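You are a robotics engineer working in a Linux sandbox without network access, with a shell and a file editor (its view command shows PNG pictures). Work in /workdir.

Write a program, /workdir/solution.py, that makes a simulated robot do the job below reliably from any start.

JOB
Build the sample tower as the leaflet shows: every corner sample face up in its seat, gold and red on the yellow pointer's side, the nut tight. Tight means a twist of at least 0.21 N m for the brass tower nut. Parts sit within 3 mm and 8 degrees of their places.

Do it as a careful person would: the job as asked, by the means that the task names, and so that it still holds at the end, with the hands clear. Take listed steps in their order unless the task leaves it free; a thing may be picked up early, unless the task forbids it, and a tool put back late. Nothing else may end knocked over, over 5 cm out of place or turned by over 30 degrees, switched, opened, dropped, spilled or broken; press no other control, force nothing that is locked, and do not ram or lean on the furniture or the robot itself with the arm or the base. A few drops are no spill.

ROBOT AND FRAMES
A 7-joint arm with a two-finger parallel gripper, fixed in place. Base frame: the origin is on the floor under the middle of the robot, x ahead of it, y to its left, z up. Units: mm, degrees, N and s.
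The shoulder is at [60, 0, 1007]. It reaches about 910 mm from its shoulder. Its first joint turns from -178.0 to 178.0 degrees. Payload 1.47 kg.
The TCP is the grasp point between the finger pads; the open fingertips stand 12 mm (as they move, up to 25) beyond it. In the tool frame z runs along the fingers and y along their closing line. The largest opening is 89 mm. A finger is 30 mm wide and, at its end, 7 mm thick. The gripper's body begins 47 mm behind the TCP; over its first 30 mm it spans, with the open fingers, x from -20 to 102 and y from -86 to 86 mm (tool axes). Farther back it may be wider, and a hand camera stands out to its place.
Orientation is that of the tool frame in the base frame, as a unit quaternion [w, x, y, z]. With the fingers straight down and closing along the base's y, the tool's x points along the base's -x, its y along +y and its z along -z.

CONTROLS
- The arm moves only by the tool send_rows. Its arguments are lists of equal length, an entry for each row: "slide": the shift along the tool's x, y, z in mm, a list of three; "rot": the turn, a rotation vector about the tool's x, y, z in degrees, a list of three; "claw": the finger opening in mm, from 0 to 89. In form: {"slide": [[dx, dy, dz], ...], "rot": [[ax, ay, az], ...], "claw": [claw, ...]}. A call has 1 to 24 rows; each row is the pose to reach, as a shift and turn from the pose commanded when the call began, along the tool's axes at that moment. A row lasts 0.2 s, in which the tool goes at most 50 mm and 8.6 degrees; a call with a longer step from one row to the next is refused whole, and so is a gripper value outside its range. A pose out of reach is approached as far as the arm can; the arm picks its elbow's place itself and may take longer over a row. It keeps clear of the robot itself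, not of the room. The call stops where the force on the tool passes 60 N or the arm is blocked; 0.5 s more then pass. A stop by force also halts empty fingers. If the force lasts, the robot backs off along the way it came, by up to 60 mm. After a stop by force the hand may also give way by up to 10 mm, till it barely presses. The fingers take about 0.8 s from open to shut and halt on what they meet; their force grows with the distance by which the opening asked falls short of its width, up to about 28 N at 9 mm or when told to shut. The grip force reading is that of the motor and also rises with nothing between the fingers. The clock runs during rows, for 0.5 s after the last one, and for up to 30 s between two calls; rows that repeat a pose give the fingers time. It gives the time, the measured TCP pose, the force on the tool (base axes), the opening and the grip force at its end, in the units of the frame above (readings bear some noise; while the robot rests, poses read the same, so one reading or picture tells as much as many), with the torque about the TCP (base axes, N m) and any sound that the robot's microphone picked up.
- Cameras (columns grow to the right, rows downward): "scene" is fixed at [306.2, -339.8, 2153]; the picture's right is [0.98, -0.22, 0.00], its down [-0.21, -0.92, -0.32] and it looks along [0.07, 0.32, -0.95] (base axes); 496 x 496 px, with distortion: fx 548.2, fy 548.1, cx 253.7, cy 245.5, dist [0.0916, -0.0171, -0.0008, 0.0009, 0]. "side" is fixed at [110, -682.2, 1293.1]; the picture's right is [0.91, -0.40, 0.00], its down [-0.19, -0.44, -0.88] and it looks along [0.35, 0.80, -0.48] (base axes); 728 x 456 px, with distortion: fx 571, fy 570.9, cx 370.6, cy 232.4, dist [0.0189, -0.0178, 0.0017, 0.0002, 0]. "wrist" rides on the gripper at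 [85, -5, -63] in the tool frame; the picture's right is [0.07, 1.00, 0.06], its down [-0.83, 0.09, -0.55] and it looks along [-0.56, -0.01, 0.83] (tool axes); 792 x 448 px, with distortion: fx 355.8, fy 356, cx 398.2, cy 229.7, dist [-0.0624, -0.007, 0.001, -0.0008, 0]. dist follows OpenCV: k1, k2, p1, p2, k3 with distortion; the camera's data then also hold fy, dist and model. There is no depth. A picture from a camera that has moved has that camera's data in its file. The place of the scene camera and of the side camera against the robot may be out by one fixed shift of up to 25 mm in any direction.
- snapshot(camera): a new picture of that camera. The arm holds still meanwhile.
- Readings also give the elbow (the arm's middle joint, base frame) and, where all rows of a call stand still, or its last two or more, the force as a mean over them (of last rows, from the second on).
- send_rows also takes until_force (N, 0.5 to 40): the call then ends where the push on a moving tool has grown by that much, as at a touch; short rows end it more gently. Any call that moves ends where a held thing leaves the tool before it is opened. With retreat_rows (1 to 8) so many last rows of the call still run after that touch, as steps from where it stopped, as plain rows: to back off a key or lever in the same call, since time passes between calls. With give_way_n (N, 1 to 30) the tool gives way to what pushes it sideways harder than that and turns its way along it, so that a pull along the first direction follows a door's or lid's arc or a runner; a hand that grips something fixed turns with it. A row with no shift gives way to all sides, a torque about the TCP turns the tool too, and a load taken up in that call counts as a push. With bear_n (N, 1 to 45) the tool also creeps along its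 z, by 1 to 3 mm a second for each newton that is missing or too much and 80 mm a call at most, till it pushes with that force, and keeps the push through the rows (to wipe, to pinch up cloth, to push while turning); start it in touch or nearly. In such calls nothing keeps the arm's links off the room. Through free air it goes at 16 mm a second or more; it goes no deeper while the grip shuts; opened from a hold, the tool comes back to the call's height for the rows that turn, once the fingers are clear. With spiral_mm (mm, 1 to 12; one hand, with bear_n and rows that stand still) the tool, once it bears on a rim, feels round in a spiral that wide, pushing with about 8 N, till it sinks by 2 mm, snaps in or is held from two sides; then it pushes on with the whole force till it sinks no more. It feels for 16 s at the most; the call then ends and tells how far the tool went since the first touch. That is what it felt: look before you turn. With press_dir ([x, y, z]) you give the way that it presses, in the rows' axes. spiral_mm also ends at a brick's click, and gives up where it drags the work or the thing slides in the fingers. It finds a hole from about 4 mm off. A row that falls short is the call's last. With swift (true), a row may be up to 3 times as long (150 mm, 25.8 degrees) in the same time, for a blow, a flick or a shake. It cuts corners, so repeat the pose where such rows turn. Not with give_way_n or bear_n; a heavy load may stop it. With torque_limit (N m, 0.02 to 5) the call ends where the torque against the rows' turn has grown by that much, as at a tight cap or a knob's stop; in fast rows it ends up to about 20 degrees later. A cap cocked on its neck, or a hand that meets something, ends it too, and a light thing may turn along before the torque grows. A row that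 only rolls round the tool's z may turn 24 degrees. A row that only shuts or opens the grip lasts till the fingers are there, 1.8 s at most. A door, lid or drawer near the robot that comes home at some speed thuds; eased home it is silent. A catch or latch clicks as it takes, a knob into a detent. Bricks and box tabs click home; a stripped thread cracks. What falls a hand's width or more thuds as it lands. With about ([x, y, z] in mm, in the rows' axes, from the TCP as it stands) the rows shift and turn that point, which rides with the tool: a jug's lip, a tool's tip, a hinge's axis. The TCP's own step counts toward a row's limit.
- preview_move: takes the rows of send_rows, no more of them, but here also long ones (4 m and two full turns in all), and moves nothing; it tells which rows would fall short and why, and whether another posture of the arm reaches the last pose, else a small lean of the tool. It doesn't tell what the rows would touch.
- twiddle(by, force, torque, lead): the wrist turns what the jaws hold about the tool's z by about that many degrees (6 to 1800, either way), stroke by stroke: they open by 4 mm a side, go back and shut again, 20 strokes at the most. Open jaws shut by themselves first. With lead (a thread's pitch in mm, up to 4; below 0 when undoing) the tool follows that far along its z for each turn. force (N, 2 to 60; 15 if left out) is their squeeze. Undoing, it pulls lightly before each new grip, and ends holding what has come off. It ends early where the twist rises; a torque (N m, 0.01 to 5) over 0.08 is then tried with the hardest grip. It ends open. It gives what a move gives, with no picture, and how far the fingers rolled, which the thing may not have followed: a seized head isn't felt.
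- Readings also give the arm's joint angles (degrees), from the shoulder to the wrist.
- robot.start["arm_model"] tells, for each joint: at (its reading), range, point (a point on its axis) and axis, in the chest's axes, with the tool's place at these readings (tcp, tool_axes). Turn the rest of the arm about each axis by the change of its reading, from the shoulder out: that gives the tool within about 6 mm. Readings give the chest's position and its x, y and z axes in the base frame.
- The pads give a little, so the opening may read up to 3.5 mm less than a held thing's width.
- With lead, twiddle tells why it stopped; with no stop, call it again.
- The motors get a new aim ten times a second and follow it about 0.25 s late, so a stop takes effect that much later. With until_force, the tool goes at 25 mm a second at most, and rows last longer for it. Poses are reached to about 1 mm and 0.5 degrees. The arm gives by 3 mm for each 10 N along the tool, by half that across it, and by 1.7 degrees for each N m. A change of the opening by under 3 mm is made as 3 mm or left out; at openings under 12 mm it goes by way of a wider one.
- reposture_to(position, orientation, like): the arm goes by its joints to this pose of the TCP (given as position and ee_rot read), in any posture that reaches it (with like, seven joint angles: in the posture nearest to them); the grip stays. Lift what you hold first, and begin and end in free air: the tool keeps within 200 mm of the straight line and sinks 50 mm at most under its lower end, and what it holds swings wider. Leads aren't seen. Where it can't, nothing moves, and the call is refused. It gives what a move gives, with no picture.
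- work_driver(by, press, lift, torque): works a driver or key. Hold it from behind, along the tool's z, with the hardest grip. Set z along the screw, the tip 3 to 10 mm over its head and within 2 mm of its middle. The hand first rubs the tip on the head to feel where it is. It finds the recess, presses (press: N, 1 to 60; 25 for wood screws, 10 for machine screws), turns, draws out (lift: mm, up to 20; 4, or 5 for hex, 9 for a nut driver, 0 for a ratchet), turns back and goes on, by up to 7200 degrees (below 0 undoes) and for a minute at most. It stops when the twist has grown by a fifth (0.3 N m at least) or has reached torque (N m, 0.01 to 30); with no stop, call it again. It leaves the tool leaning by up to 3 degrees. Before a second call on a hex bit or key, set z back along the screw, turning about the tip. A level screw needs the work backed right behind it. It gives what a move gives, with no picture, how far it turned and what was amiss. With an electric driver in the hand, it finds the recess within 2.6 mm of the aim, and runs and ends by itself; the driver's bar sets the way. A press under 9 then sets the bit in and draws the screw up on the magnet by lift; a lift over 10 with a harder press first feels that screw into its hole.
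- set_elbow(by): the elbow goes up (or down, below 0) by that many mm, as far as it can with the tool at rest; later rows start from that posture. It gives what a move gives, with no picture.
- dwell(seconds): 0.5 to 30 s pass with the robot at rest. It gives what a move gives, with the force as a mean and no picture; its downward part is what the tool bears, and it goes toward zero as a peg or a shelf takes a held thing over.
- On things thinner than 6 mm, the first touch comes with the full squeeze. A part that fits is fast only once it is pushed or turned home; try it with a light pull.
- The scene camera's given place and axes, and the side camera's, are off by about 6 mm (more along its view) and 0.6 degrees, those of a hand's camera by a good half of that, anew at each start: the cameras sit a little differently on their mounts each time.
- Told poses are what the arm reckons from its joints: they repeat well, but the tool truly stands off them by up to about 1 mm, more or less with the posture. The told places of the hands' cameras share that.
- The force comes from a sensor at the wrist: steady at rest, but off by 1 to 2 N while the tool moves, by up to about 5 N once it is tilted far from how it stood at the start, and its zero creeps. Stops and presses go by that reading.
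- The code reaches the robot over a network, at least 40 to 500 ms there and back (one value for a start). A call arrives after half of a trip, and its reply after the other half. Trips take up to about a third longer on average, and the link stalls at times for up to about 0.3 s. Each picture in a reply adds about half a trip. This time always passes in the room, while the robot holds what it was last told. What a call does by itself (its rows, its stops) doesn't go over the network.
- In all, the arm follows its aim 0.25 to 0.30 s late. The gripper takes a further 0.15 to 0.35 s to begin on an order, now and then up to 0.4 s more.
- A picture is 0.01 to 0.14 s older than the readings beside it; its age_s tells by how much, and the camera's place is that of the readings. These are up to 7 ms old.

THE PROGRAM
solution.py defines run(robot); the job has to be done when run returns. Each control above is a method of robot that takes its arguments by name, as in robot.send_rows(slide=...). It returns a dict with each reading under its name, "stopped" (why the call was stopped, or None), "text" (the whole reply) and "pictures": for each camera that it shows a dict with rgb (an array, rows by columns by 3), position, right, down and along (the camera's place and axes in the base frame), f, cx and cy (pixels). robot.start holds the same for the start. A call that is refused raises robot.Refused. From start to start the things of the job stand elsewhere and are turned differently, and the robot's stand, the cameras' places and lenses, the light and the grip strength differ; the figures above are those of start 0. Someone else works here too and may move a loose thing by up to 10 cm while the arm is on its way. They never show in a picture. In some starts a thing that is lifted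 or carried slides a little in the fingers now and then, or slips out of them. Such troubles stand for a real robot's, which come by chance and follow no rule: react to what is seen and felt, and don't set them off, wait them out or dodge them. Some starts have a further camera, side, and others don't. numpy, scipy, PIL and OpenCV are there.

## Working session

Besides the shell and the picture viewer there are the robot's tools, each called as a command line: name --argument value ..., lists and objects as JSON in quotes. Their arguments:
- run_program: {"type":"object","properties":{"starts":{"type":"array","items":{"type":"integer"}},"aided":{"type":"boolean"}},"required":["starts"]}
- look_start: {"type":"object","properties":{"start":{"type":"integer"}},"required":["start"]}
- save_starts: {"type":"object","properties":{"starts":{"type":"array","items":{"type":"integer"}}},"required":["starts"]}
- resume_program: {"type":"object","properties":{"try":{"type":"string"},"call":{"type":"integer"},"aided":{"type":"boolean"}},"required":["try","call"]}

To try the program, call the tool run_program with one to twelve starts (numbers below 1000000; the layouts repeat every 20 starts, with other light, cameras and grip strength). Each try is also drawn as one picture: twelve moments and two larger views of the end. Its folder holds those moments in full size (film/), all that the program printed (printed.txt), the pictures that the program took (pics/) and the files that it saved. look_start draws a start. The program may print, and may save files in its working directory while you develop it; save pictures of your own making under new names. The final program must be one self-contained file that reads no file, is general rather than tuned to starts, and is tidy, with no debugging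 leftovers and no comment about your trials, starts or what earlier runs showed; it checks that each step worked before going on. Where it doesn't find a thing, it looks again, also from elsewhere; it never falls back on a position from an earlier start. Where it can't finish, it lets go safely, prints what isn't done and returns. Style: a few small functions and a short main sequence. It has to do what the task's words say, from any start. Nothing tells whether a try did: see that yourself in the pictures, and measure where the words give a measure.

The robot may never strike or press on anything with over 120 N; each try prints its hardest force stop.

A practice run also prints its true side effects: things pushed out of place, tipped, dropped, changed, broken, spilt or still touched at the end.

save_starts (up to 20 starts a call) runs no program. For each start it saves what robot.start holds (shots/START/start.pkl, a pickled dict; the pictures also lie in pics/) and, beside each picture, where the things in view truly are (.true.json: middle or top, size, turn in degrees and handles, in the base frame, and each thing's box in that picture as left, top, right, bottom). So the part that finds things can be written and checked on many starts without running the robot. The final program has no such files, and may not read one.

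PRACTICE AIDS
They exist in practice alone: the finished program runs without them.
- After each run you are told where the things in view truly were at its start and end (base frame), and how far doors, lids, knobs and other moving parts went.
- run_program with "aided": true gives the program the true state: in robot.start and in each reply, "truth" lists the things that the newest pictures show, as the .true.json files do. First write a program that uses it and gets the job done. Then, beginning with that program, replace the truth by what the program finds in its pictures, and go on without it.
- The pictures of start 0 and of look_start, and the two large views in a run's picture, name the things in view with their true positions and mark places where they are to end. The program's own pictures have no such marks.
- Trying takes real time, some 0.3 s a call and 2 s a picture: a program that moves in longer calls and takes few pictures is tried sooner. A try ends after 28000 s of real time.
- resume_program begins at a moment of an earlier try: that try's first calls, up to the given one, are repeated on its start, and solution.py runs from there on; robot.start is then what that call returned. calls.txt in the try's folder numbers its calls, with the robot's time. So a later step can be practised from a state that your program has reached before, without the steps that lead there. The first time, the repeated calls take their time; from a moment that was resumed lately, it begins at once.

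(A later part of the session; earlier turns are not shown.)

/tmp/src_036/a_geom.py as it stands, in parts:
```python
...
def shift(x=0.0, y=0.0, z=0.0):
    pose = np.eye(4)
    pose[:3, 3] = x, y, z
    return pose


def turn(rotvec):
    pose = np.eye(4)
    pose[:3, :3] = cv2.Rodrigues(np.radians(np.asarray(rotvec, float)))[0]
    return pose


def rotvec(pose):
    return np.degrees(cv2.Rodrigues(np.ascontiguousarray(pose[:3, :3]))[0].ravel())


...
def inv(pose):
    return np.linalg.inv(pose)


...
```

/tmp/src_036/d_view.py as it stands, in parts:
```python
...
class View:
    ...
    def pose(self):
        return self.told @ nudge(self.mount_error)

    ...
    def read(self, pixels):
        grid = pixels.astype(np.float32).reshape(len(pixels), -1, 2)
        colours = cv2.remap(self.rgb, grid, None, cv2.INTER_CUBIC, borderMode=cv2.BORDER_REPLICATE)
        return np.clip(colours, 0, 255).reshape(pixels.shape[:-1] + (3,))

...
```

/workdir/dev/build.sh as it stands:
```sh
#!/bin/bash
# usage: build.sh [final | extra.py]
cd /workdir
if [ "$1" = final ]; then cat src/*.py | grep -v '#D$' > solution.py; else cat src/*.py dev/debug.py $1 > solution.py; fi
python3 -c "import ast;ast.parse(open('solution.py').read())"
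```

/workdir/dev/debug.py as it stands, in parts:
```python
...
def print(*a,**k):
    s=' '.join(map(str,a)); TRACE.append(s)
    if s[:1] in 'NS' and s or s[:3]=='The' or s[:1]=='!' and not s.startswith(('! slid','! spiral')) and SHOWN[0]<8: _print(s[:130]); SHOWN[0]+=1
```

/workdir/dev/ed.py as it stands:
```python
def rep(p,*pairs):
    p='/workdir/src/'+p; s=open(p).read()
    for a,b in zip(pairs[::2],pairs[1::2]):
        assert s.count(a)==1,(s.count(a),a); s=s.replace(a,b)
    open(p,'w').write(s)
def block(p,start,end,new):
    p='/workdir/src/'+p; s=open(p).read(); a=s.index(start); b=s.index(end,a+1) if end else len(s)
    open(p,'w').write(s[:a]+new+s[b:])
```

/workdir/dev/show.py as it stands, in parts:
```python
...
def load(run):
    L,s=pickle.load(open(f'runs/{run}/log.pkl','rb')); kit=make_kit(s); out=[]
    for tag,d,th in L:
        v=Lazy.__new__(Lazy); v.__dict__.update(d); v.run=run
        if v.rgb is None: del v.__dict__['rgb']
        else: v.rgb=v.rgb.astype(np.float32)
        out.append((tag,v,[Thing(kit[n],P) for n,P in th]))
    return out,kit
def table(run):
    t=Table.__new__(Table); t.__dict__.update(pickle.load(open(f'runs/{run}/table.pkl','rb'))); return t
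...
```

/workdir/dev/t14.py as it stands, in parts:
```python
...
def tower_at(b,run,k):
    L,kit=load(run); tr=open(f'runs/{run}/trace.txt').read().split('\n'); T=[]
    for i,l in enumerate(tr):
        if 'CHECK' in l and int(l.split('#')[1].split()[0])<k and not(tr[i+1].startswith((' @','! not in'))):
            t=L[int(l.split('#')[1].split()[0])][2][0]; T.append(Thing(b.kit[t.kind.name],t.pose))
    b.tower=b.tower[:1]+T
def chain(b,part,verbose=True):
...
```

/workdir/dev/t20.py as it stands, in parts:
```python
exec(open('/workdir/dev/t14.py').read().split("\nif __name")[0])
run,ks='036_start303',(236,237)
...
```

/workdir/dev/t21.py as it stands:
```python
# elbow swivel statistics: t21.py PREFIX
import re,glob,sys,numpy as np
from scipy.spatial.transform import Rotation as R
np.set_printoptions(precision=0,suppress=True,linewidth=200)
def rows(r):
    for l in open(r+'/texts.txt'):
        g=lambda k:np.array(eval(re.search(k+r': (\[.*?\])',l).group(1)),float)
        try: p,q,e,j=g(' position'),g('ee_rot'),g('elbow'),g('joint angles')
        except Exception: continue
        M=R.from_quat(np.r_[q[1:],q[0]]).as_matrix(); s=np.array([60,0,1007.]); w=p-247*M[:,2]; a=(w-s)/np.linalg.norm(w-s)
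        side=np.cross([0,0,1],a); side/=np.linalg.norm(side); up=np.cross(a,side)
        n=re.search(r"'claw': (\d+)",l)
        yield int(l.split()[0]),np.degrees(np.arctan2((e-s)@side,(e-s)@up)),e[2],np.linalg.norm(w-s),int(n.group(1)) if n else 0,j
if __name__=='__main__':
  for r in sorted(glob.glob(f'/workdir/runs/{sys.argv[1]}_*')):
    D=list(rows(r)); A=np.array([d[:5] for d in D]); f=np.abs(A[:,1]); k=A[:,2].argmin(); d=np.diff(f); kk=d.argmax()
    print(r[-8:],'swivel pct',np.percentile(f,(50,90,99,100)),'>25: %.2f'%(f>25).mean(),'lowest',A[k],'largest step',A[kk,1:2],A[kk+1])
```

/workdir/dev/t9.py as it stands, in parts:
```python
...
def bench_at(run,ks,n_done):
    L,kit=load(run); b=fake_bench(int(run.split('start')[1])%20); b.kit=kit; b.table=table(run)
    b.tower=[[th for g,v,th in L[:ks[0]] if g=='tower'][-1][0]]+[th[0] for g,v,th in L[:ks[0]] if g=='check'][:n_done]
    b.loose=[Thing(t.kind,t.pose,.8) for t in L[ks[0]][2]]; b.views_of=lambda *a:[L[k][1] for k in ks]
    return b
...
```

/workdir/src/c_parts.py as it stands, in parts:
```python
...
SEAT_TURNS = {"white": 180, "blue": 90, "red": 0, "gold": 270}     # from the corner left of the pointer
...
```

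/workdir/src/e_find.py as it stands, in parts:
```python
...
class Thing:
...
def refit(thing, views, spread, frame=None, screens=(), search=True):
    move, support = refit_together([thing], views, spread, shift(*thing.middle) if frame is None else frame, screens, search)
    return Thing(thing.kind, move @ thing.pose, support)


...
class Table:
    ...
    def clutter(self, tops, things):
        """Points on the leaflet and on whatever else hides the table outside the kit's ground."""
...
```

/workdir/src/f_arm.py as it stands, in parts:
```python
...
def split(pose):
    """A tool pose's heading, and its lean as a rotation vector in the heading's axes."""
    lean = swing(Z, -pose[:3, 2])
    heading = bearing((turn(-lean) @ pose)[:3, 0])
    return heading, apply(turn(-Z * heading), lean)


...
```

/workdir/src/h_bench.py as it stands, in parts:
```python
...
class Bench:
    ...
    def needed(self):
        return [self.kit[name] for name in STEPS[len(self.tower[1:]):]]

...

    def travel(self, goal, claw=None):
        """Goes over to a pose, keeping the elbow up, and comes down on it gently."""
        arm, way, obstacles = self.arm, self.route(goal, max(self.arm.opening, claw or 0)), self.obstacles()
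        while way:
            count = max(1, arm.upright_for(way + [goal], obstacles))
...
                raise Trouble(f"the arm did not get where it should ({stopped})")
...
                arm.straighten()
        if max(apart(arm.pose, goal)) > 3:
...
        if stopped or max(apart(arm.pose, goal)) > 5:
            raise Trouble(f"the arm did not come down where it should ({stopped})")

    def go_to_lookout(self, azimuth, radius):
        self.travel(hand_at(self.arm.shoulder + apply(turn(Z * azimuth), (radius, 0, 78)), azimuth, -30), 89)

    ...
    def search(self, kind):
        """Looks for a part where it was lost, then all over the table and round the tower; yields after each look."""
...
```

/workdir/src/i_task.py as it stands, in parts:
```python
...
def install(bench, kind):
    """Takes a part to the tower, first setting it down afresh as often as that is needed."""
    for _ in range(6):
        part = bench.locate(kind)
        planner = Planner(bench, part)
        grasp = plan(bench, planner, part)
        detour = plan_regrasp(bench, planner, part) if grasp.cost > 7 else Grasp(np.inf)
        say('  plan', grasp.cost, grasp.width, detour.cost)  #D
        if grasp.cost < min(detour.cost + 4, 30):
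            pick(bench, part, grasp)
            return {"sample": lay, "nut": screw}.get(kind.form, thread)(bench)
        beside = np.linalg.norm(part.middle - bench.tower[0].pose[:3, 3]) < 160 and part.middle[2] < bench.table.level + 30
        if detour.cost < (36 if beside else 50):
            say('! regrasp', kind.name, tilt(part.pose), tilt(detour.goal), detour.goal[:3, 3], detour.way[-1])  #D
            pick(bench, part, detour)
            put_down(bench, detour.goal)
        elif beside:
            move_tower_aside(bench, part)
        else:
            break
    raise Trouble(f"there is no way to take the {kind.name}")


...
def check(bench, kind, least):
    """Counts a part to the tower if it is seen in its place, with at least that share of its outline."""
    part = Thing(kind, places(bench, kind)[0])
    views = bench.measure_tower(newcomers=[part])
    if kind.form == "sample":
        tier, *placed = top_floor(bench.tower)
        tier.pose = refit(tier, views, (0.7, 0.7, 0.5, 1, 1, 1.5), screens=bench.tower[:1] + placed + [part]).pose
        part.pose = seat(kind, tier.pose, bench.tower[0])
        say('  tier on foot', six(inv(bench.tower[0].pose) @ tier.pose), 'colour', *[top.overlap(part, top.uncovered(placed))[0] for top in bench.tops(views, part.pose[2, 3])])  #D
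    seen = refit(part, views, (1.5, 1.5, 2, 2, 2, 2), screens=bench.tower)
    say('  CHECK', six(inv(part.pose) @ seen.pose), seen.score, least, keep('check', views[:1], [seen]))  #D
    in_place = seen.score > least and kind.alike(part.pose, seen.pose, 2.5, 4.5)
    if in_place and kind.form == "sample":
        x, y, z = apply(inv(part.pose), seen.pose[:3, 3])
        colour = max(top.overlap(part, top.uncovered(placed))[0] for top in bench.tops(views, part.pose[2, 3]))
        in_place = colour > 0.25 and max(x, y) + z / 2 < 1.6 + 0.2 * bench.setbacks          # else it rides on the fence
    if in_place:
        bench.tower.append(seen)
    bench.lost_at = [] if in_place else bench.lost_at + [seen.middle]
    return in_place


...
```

```bash
cd /workdir && python3 - <<'E'
exec(open('/workdir/dev/ed.py').read())
import re
s=open('src/h_bench.py').read(); a=s.index('    def travel'); b=s.index('    def go_to_lookout')
s=s[:a]+s[a:b].replace('stretch','leg')+s[b:]; open('src/h_bench.py','w').write(s); print(s[a:a+1100])
E
cut -c1-240 dev/t17.py; sed -n 1,25p dev/show.py | cut -c1-240
```

```text
    def travel(self, goal, claw=None):
        """Goes over to a pose, keeping the elbow up, and comes down on it gently."""
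        arm, way, obstacles = self.arm, self.route(goal, max(self.arm.opening, claw or 0)), self.obstacles()
        while way:
            count = max(1, arm.upright_for(way + [goal], obstacles))
            leg, way = way[:count], way[count:]
            stopped = arm.follow([row for a, b in itertools.pairwise([arm.pose] + leg) for row in line(a, b, 45)], claw)["stopped"]
            if stopped or max(apart(arm.pose, leg[-1])) > ASTRAY:
                raise Trouble(f"the arm did not get where it should ({stopped})")
            if count == len(leg):
                arm.straighten()
        if max(apart(arm.pose, goal)) > 3:
            stopped = arm.follow(leg[-1:] + line(leg[-1], goal), until_force=10)["stopped"]
        if stopped or max(apart(arm.pose, goal)) > 5:
            raise Trouble(f"the arm did not come down where it should ({stopped})")

    def go_to_lookout(self, azimuth, radius):
        self.travel(hand_at(self.arm.shoulder + apply(turn(Z * 
# per laid sample: config, in-hand total change, check offset in tool axes
exec(open('dev/show.py').read().split("if __name__")[0])
import re
np.set_printoptions(precision=2,suppress=True,linewidth=200)
def vec(l): return np.array([float(x) for x in re.search(r'\[(.*?)\]',l).group(1).split()])
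G={}
for pre in sys.argv[1:]:
  for r in sorted(glob.glob('runs/%s*'%pre)):
    L,kit=load(r[5:]); cur=None
    for l in open(r+'/trace.txt'):
        m=re.search(r'(\w+ \w+ sample) at',l)
        if m: cur=dict(name=m.group(1),ih=[],low=[],t=[])
        if cur is None: continue
        if l.startswith(('  inhand','! slid')): cur['ih'].append(vec(l)); cur['k']=int(re.search(r'#(\d+)',l).group(1))
        if l.startswith('  lower'): cur['low'].append(vec(l))
        if l.startswith('  CHECK'):
            if len(cur['ih'])==2 and len(cur['low'])==2:
                _,v,th=L[cur['k']]; H=inv(v.hand)@th[0].pose; c=vec(l); R=H[:3,:3]
                out=np.sign(R@(1,1,0))[:2]   # outward directions in tool axes
                key=(pre,'wide' if v.opening>30 else 'narrow','away' if out[0]>0 else 'toward')
                d=sum(cur['ih']); d[1]*=-1
                row=np.r_[(R@c[:3])[:2]*out,c[2],d[:2]*out,d[2],d[4]*out[0],(R@cur['low'][1][:3])[:2]*out,cur['low'][1][2]]
                G.setdefault(key,[]).append(row)
                if c[2]>1.5 and row[:2].max()>1: print(r[5:],cur['name'],key[1:],row)
            cur=None
print('cols: check outx outy z | inhand outx outy z ry | lower outx outy z')
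for k in sorted(G): A=np.array(G[k]); print(k,len(A),'\n  med',np.median(A,0),'\n  sd ',A.std(0))
exec(open('dev/common.py').read())
import functools
@functools.cache
def picmap(run):
    calls=[int(l.split()[0]) for l in open(f'runs/{run}/calls.txt') if 'snapshot' in l]
    pics=sorted(glob.glob(f'runs/{run}/pics/*_wrist.png'),key=lambda p:int(p.split('/')[-1].split('_')[0]))
    n=len(open(f'runs/{run}/calls.txt').readlines()); own=int(open(f'runs/{run}/texts.txt').readlines()[-1].split()[0])
    own+=next(k for k,l in enumerate(open(f'runs/{run}/calls.txt').readlines()[::-1]) if 'snapshot' not in l)
    return dict(zip([c-n+own for c in calls[::-1]],pics[::-1]))
class Lazy(View):
    def rgb(s): return cv2.imread(picmap(s.run)[s.call])[:,:,::-1].astype(np.float32)
def load(run):
    L,s=pickle.load(open(f'runs/{run}/log.pkl','rb')); kit=make_kit(s); out=[]
    for tag,d,th in L:
        v=Lazy.__new__(Lazy); v.__dict__.update(d); v.run=run
        if v.rgb is None: del v.__dict__['rgb']
        else: v.rgb=v.rgb.astype(np.float32)
        out.append((tag,v,[Thing(kit[n],P) for n,P in th]))
    return out,kit
def table(run):
    t=Table.__new__(Table); t.__dict__.update(pickle.load(open(f'runs/{run}/table.pkl','rb'))); return t
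if __name__=='__main__':
    ims=[]
    for a in sys.argv[1:]:
```

```bash
cd /workdir && cat > dev/t26.py <<'E'
exec(open('dev/show.py').read().split("if __name__")[0])
import re
np.set_printoptions(precision=1,suppress=True,linewidth=200)
def vec(l): return np.array([float(x) for x in re.search(r'\[(.*?)\]',l).group(1).split()])
A=[]
for pre in sys.argv[1:]:
  for r in sorted(glob.glob('runs/%s*'%pre)):
    L,kit=load(r[5:]); tr=open(r+'/trace.txt').read().split('\n'); T=[]
    for i,l in enumerate(tr):
        if l.startswith('  CHECK'):
            k=int(re.search(r'#(\d+)',l).group(1)); t=L[k][2][0]; c=vec(l); sc=float(l.split(']')[1].split()[0])
            if t.kind.form=='sample' and sc>.55:
                part=Thing(t.kind,t.pose@inv(shift(*c[:3])@turn(c[3:]))); views=[L[k-2][1],L[k-1][1]]; scr=[L[k-1][2][0]]+T
                if abs(c[2])>1.3 or abs(c[:2]).max()>1.4 or len(A)%4==0:
                    h=refit(part,views,(1.5,1.5,.3,.3,.3,2),screens=scr); d=inv(part.pose)@h.pose; d=np.r_[d[:3,3],rotvec(d)]
                    if abs(c[2])>1.3 or abs(c[:2]).max()>1.4 or abs(d[:2]).max()>1.4: print(r[5:],t.kind.name[:-7],c,sc,'| flat',d[[0,1,2,5]],'%.2f'%h.score)
                A.append((t.kind.colour,c))
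            if not tr[i+1].startswith((' @','! not in')): T.append(t)
for col in SEAT_TURNS: C=np.array([c for n,c in A if n==col]); print(col,len(C),C.mean(0),C.std(0))
E
python3 dev/t26.py 029 036 022_start12
```

```text
029_start200 medium white [ 0.4  1.8  2.6  3.8  0.1 -0. ] 0.8 | flat [ 0.7  1.9  0.4 -0.3] 0.62
029_start200 medium gold [-0.4  0.4 -1.4  0.7  1.2 -0.2] 0.85 | flat [ 0.4  0.1 -0.  -0. ] 0.81
029_start200 small gold [ 0.4  0.4 -1.4  0.8  0.8  1.6] 0.82 | flat [ 0.3 -0.6 -0.2  0.7] 0.82
029_start203 large gold [-0.4  1.7 -1.  -1.7 -1.2 -0.3] 0.74 | flat [-0.7  2.4 -0.1  0. ] 0.68
029_start203 medium gold [ 1.5 -1.2 -1.1  0.1  0.5 -0.1] 0.83 | flat [ 1.5 -1.2 -0.2 -0.1] 0.83
029_start203 small red [ 1.2  0.6 -5.2  1.3  0.7  0. ] 0.56 | flat [ 3.1 -1.4 -0.1  0.7] 0.40
029_start203 small gold [ 0.3  1.9  0.4 -0.7  0.1  0.2] 0.85 | flat [ 0.5  2.7 -0.1 -0.3] 0.79
029_start204 large red [-0.4  0.3 -1.4  0.   0.7  1. ] 0.91 | flat [-1.  -0.1 -0.1  0.4] 0.76
029_start204 small gold [-0.4  0.7 -4.   0.4  1.5  0. ] 0.76 | flat [ 0.1  0.1 -0.1  0.5] 0.68
029_start204 small gold [ 1.  -0.5 -1.9 -0.1  0.2  0.4] 0.8 | flat [ 0.5 -1.  -0.2  0.9] 0.80
029_start205 large gold [ 0.9  0.6 -1.8  2.1  2.  -0.1] 0.78 | flat [-0.  -0.1  0.  -0.1] 0.73
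029_start205 small white [ 2.6  0.2 -4.8 -1.2 -0.4 -0.3] 0.65 | flat [ 1.9 -3.2 -0.1 -0.4] 0.55
029_start208 large white [ 1.1  0.  -5.7 -0.8  0.   0.1] 0.57 | flat [-2.1 -0.4 -0.2 -0.9] 0.35
029_start208 large white [ 3.2  0.4 -6.1 -2.8  0.5 -0.3] 0.63 | flat [ 3.2  2.1 -0.1 -0.3] 0.48
029_start208 large red [ 0.7  0.6 -1.4 -0.4  0.4  0.5] 0.9 | flat [ 0.5  0.3 -0.2  0.4] 0.88
029_start208 small gold [-0.7 -0.  -1.6 -0.3  0.9 -0. ] 0.87 | flat [-0.7 -0.2 -0.3 -0.2] 0.84
029_start212 large red [ 0.   1.6 -1.4 -1.8 -0.8 -1.2] 0.92 | flat [-0.5  0.4 -0.  -0.1] 0.92
029_start212 small gold [ 1.4  0.2 -1.5  0.4  0.7  0.6] 0.87 | flat [ 0.8 -0.2 -0.2  0.7] 0.80
029_start214 large gold [-0.3  1.3 -6.5 -2.4  2.  -1.4] 0.57 | flat [ 0.3  1.8 -0.1 -0.4] 0.40
029_start214 medium gold [ 1.6  0.3 -1.3  0.6  1.3  0.6] 0.84 | flat [ 0.5 -0.4 -0.1 -0.5] 0.85
029_start218 small blue [ 2.  -0.7  2.2 -0.6 -1.5 -0.3] 0.84 | flat [ 1.5 -0.9  0.1 -0.6] 0.67
029_start218 small gold [ 0.6 -0.7 -1.7 -1.3 -0.9 -0.9] 0.9 | flat [-0.   0.5 -0.  -0. ] 0.92
036_start303 small white [-0.  -0.8  1.4 -1.1 -0.1 -0.1] 0.79 | flat [-0.2 -0.4  0.2 -0.1] 0.81
036_start304 large gold [ 1.2  1.5 -2.7  0.8  1.3  0.2] 0.7 | flat [-0.1  0.1 -0.1 -0.6] 0.77
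036_start304 medium gold [ 1.9 -0.6 -0.7  0.5  1.   0.1] 0.75 | flat [ 1.8 -0.8 -0.2 -0. ] 0.77
036_start304 small gold [-0.8  0.9 -2.5  0.8  2.3  1.9] 0.85 | flat [ 0.2 -0.2 -0.1  1.6] 0.82
036_start304 small gold [-0.4  1.4 -3.   1.3  2.4  1.1] 0.84 | flat [ 0.1 -0.1 -0.1  0.1] 0.82
036_start304 small gold [-0.7  1.3 -2.6  1.2  2.7  0.8] 0.85 | flat [ 0.1  0.  -0.1  0. ] 0.77
036_start306 large gold [ 0.3  1.6 -0.5 -1.8 -1.6 -0.2] 0.72 | flat [0.  0.4 0.1 0.4] 0.79
036_start306 small blue [-0.6 -0.3 -1.4 -0.8 -0.   1.3] 0.9 | flat [-0.3 -0.3 -0.2  0.5] 0.80
036_start307 large red [-0.5 -0.1 -1.4  0.2  2.8 -0.6] 0.91 | flat [ 0.2 -0.3  0.  -1.1] 0.85
036_start307 small red [ 0.8  1.3 -1.7 -0.4 -0.4  0.2] 0.87 | flat [ 0.3 -0.4  0.1  1. ] 0.88
036_start307 small gold [ 2.9  1.1 -2.3  0.3  0.4  0.7] 0.8 | flat [ 1.8  0.7 -0.2  0.9] 0.66
036_start310 large gold [-0.2 -0.3 -1.4  0.1  1.  -0.4] 0.93 | flat [ 3.  -0.1  0.2  1.4] 0.72
036_start310 medium gold [ 1.6  0.7 -0.9  0.8  1.3  1. ] 0.82 | flat [ 0.9 -0.3 -0.  -0.6] 0.82
036_start311 large gold [-0.5  0.7 -2.1  1.   0.3 -0.5] 0.86 | flat [-0.7 -0.  -0.2 -0.5] 0.82
036_start311 small gold [ 1.2 -0.4 -1.8  1.   0.8  0.5] 0.82 | flat [ 0.2 -0.9 -0.2 -0.2] 0.85
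036_start317 small gold [ 0.2 -0.4 -1.9  0.9  1.6  1.5] 0.85 | flat [-0.7 -0.8 -0.2  0.8] 0.85
036_start319 large gold [-0.6  0.3 -1.4  2.4 -0.4 -0.3] 0.73 | flat [-0.3 -0.6 -0.   0.1] 0.70
white 76 [ 0.1  0.   0.3  0.5 -0.2  0.1] [0.6 0.4 1.2 0.8 0.5 0.5]
blue 73 [ 0.   0.1 -0.1  0.2 -0.4  0.1] [0.5 0.3 0.5 0.5 0.5 0.6]
red 73 [ 0.   0.1 -0.4  0.2  0.1  0.1] [0.4 0.5 0.8 0.5 0.6 0.5]
gold 78 [ 0.2  0.2 -0.9  0.3  0.3  0.1] [0.7 0.7 1.1 0.8 0.9 0.7]
```

```bash
cd /workdir && python3 - <<'E'
exec(open('/workdir/dev/ed.py').read())
rep('i_task.py','''    seen = refit(part, views, (1.5, 1.5, 2, 2, 2, 2), screens=bench.tower)
''','''    seen = refit(part, views, (1.5, 1.5, 2, 2, 2, 2), screens=bench.tower)
    if kind.form == "sample" and (seen.pose - part.pose)[2, 3] < -1.5:          # misled by gloss: it cannot lie below its seat
        seen = refit(part, views, (1.5, 1.5, 0.3, 0.3, 0.3, 2), screens=bench.tower)
''')
E
dev/build.sh; cut -c1-220 dev/t_plan.py | head -22; cat > dev/t27.py <<'E'
# coverage: every kind in every rest at random spots, can it be brought to the tower?
exec(open('/workdir/dev/t14.py').read().split("\nif __name")[0])
run=sys.argv[1]; L,kit=load(run); rng=np.random.default_rng(int(sys.argv[2])); say=lambda *a:0
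sv=[(v,th) for g,v,th in L if g=='survey']
for name,n in [(a.split(':')[0].replace('_',' '),int(a.split(':')[1])) for a in sys.argv[3:]]:
    k=max(i for i,(g,v,th) in enumerate(L) if g=='pre' and th[0].kind.name==name)-1
    b=bench_at(run,(k,),0); tower_at(b,run,k); kind=b.needed[0]; assert kind.name==name
    tops=b.tops([v for v,_ in sv]); b.clutter=b.table.clutter(tops,sv[0][1]+b.tower[:1])
    src=[t for t in b.loose if t.kind is kind][0].middle; foot=b.tower[0].pose[:3,3]
    for att,_ in kind.rests[1:]:
        for _ in range(n):
            while True:
                p=src+(foot-src)*rng.uniform(0,1)+rng.normal(0,40,3); p[2]=b.table.level
                if np.linalg.norm((p-foot)[:2])>125: break
            part=Thing(kind,shift(*p)@turn(Z*rng.uniform(0,360))@att,.8)
            print(name,'d%.0f'%np.linalg.norm((p-foot)[:2]),chain(b,part))
E
python3 dev/t27.py 036_start306 0 header:5 nut:3
```

```text
exec(open('dev/common.py').read())
def fake_bench(i):
    r=Fake(i); r.snapshot=lambda camera: r.start
    b=Bench(r); tr,s=truth_of(i); b.kit=make_kit(s); b.scale=s
    b.tower=[Thing(b.kit['foot'],P) for n,P,_ in tr if n=='foot']; b.loose=[Thing(b.kit[n],P,.9) for n,P,_ in tr if n in b.kit and n!='foot']
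    return b
if __name__=='__main__':
  for i in range(20):
    b=fake_bench(i); b.look_from=lambda poses:poses; out=[]
    for t in b.tower+b.loose:
        p=t.middle; P=b.views_of(p); rays=[(q@b.arm.mount)[:3,3]-p for q in P]
        ang=np.linalg.norm(swing(*rays)) if len(P)>1 else 0
        if ang<38 or max(np.linalg.norm(rays,axis=1))>260 or unit(np.array(rays))[:,2].max()>.96: out.append(f'{t.kind.name} r{np.linalg.norm((p-b.arm.shoulder)[:2]):.0f} a{ang:.0f} d{np.linalg.norm(rays,axis=1).round()}
    print(i,out)
header d205 (np.True_, ['re t90 c3 w69 l50 0s', 'go t0 c0 w21 l0 0s'])
header d195 (np.True_, ['re t90 c15 w69 l0 0s', 're t90 c3 w69 l50 0s', 'go t0 c0 w21 l0 0s'])
header d262 (np.True_, ['re t90 c15 w69 l0 0s', 're t90 c4 w69 l50 0s', 'go t0 c0 w21 l0 0s'])
header d204 (np.True_, ['re t90 c14 w69 l40 0s', 'go t0 c0 w21 l0 0s'])
header d215 (np.True_, ['re t90 c15 w69 l25 0s', 're t90 c4 w69 l50 0s', 'go t0 c0 w21 l0 0s'])
header d142 (np.True_, ['re t180 c24 w21 l0 1s', 're t180 c17 w69 l50 0s', 're t90 c3 w69 l50 0s', 'go t0 c0 w21 l0 0s'])
header d129 (np.True_, ['re t180 c17 w69 l50 1s', 're t90 c4 w69 l50 0s', 'go t0 c0 w21 l0 0s'])
header d206 (np.True_, ['re t180 c24 w21 l40 1s', 're t180 c17 w69 l50 0s', 're t90 c4 w69 l50 0s', 'go t0 c0 w21 l0 0s'])
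header d181 (np.True_, ['re t180 c24 w21 l0 1s', 're t180 c17 w69 l50 0s', 're t90 c3 w69 l50 0s', 'go t0 c0 w21 l0 0s'])
header d219 (np.True_, ['re t180 c17 w69 l50 0s', 're t90 c4 w69 l50 0s', 'go t0 c0 w21 l0 0s'])
nut d235 (np.True_, ['re t90 c4 w30 l50 0s', 'go t0 c0 w30 l0 0s'])
nut d438 (np.True_, ['re t90 c14 w30 l0 1s', 're t90 c4 w30 l40 0s', 'go t0 c0 w30 l0 0s'])
nut d315 (np.True_, ['re t90 c14 w30 l0 1s', 're t90 c4 w30 l40 0s', 'go t0 c0 w30 l0 0s'])
nut d306 (np.True_, ['re t180 c22 w30 l40 1s', 're t90 c4 w30 l40 0s', 'go t0 c0 w30 l0 0s'])
nut d171 (np.True_, ['re t180 c22 w30 l40 1s', 're t90 c4 w30 l40 0s', 'go t0 c0 w30 l0 0s'])
nut d277 (np.True_, ['re t180 c22 w30 l40 1s', 're t90 c4 w30 l40 0s', 'go t0 c0 w30 l0 0s'])
```

```bash
cd /workdir && python3 - <<'E'
exec(open('/workdir/dev/ed.py').read())
rep('i_task.py','pose[:3, 3]) < 160 and','pose[:3, 3]) < 175 and')
E
python3 dev/resume.py 036_start303 233 2 566 180 && dev/build.sh dev/extra.py
```

```text
19 ['header', 'nut'] 1
```

resume_program --try "036_start303" --call 649

```text
start 303: the program ran to its end; ended at 1696 s after 97 calls; force stops 0; side effects: none; picture: runs/038_start303/film.png
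truly, at the start (base frame, mm): tower foot middle [522.0, 67.0, 838.0], turned 65.0 degrees; black sleeve middle [530.0, 496.0, 765.0], turned 94.0 degrees; large tier middle [707.0, 397.0, 765.0], turned -43.0 degrees; large gold corner sample middle [456.0, -112.0, 762.0], turned -54.0 degrees; large red corner sample middle [640.0, -169.0, 760.0], turned 28.0 degrees; large blue corner sample middle [526.0, -124.0, 762.0], turned -53.0 degrees; large white corner sample middle [348.0, -85.0, 762.0], turned 109.0 degrees; black sleeve middle [468.0, 431.0, 765.0], turned 177.0 degrees; medium tier middle [471.0, 270.0, 765.0], turned 169.0 degrees; medium gold corner sample middle [341.0, -229.0, 762.0], turned -40.0 degrees; medium red corner sample middle [470.0, -267.0, 762.0], turned 129.0 degrees; medium blue corner sample middle [428.0, -236.0, 762.0], turned -55.0 degrees; medium white corner sample middle [552.0, -306.0, 762.0], turned -131.0 degrees; black sleeve middle [434.0, 391.0, 765.0], turned -81.0 degrees; small tier middle [609.0, 252.0, 765.0], turned 78.0 degrees; small gold corner sample middle [260.0, -331.0, 758.0], turned 79.0 degrees
truly, at the end (base frame, mm): tower foot middle [522.0, 67.0, 838.0], turned 65.0 degrees; black sleeve middle [510.0, 74.0, 773.0], turned 57.0 degrees; large tier middle [509.0, 73.0, 795.0], turned -25.0 degrees; large gold corner sample middle [530.0, 16.0, 798.0], turned 65.0 degrees; large red corner sample middle [567.0, 94.0, 798.0], turned 155.0 degrees; large blue corner sample middle [489.0, 130.0, 798.0], turned -115.0 degrees; large white corner sample middle [452.0, 53.0, 798.0], turned -25.0 degrees; black sleeve middle [509.0, 73.0, 863.0], turned 139.0 degrees; medium tier middle [510.0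, 73.0, 840.0], turned 154.0 degrees; medium gold corner sample middle [526.0, 28.0, 842.0], turned 64.0 degrees; medium red corner sample middle [555.0, 90.0, 842.0], turned 155.0 degrees; medium blue corner sample middle [493.0, 120.0, 842.0], turned -116.0 degrees; medium white corner sample middle [463.0, 57.0, 842.0], turned -26.0 degrees; black sleeve middle [510.0, 74.0, 818.0], turned -114.0 degrees; small tier middle [510.0, 73.0, 885.0], turned -25.0 degrees; small gold corner sample middle [523.0, 37.0, 887.0], turned 65.0 degrees
! regrasp header 90.00 0.00 [462.  282.  753.1] [ 0.  0. 38.] @21
The end 21 True
wall 451 cpu 12
```

```bash
cd /workdir && cut -c1-150 runs/038_start303/trace.txt | head -32; grep reposture runs/038_start303/texts.txt | sed 's/ee_rot.*joint angles//; s/elbow.*\]\]//' | cut -c1-160; python3 dev/t21.py 038; python3 - <<'E'
import cv2,glob
a=cv2.imread('/workdir/runs/038_start303/film.png'); print(a.shape, sorted(glob.glob('/workdir/runs/038_start303/film/*'))[-3:])
E
python3 dev/show.py 038_start303 7c 8c
```

```text
  tower [-0.1  0.2  0.2  0.   0.   0.5] 0.70 0.79 #1 @8
 inspect [566.  180.  753.1] 2 / 2 #3 @14
 inspect [539.2 231.2 763.5] 2 / 2 #5 @21
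header at [551.6 226.7 763.5] tilt 90.00 0.93 @21
  plan inf None 9.64 @21
! regrasp header 90.00 0.00 [462.  282.  753.1] [ 0.  0. 38.] @21
  pre [ 0.3  0.7  0.2 -0.2 -0.   0.2] 0.78 room 1.06 #6 @24
  down None [ 0.3 -0.2 -0.6 -0.1 -0.  -0.2] [ 25.  25.  13. 128. -98.  45. 142.] @25
  route [   0    0    0    0    0    0    0    0    0    0    0    0    0    0    0    0    0    0    0    0    0    0    0    0    0    0    0    0  
  lower True [0.7 0.1 3.6 0.  0.  0.2] [-1.1 -0.5  1.5] @30
 inspect [461.9 282.7 769.7] 2 / 2 #8 @37
header at [462.  282.8 753.4] tilt 0.00 0.93 @37
  plan 0.17 20.38 inf @37
  pre [ 0.5  0.   0.2 -0.  -0.   0.2] 0.91 room 30.00 #9 @40
  down None [ 0.8  0.5  0.2  0.2 -0.1  0.2] [ 29.  21.   6. 123.  -4.  36. -52.] @41
  route [  0 173 173 173 173 173 173 173] 0.00 5 @43
  inhand [-0.4 -0.3  0.3  0.1 -0.1 -0.4] 0.93 20.70 #10 @45
  rod [ 0.   0.1 -0.1] 0.75 #11 @45
  lower False [ 0.5  0.2  0.6 -0.1 -0.2 -0.2] [-0.1 -0.1  0.5] @46
  lower True [-0.1 -0.4  0.2  0.  -0.2  0. ] [-0.2 -0.1  0.5] @47
  tower [0.1 0.1 0.  0.  0.  0.1] 0.80 0.78 #13 @54
  CHECK [ 0.3 -0.2  0.1  0.5  0.1 -0. ] 0.81 0.50 #14 @54
 inspect [512.2 372.9 761. ] 1 / 1 #16 @59
nut at [512.2 372.9 753.5] tilt 0.00 0.86 @59
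  plan 0.05 29.15 inf @59
  pre [-0.6 -0.  -0.1  0.   0.   0. ] 0.64 room 30.00 #17 @62
  down None [-0.7  0.4  0.1 -0.4 -0.1 -0.3] [34. 36.  7. 99. -6. 46. 73.] @63
  route [  0   0   0   0   0   0   0   0   0   0   0 173 173 173 173 173 173 173 173 173 173 173] 0.00 5 @65
  inhand [ 0.  -0.   0.4 -0.   0.  -0. ] 0.90 29.60 #18 @68
  rod [-0.3  0.2  0. ] 0.73 #19 @68
  lower False [ 0.3 -0.7 -0.3  0.  -0.  -0.2] [-0.1 -0.1 -0.4] @69
  lower True [-0.9 -0.   8.6 -0.1  0.  -0.4] [0.3 0.  0.7] @70
start303 swivel pct [ 2.  9. 13. 13.] >25: 0.00 lowest [  63.   -5. 1214.  588.    1.] largest step [2.] [   6.   13. 1286.  365.    6.]
(1000, 1280, 3) ['/workdir/runs/038_start303/film/09_1156s.png', '/workdir/runs/038_start303/film/10_1426s.png', '/workdir/runs/038_start303/film/11_1696s.png']
```

View /workdir/v/a.png

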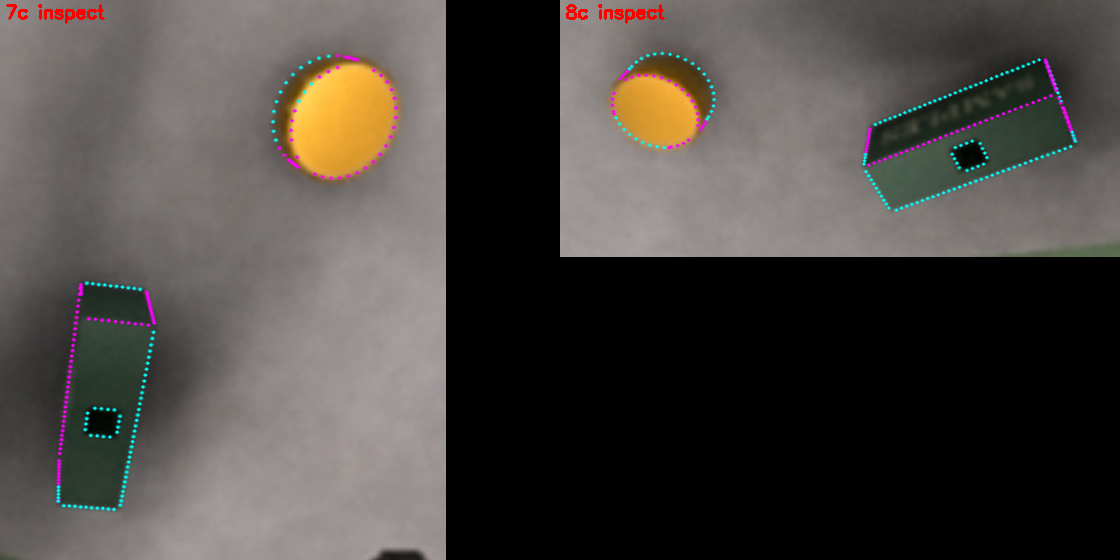

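```bash
cd /workdir && dev/build.sh && wc -l solution.py src/*.py
```

```text
  1800 solution.py
    87 src/a_geom.py
    80 src/b_shape.py
    76 src/c_parts.py
   162 src/d_view.py
   400 src/e_find.py
   161 src/f_arm.py
   132 src/g_plan.py
   259 src/h_bench.py
   411 src/i_task.py
  3568 total
```

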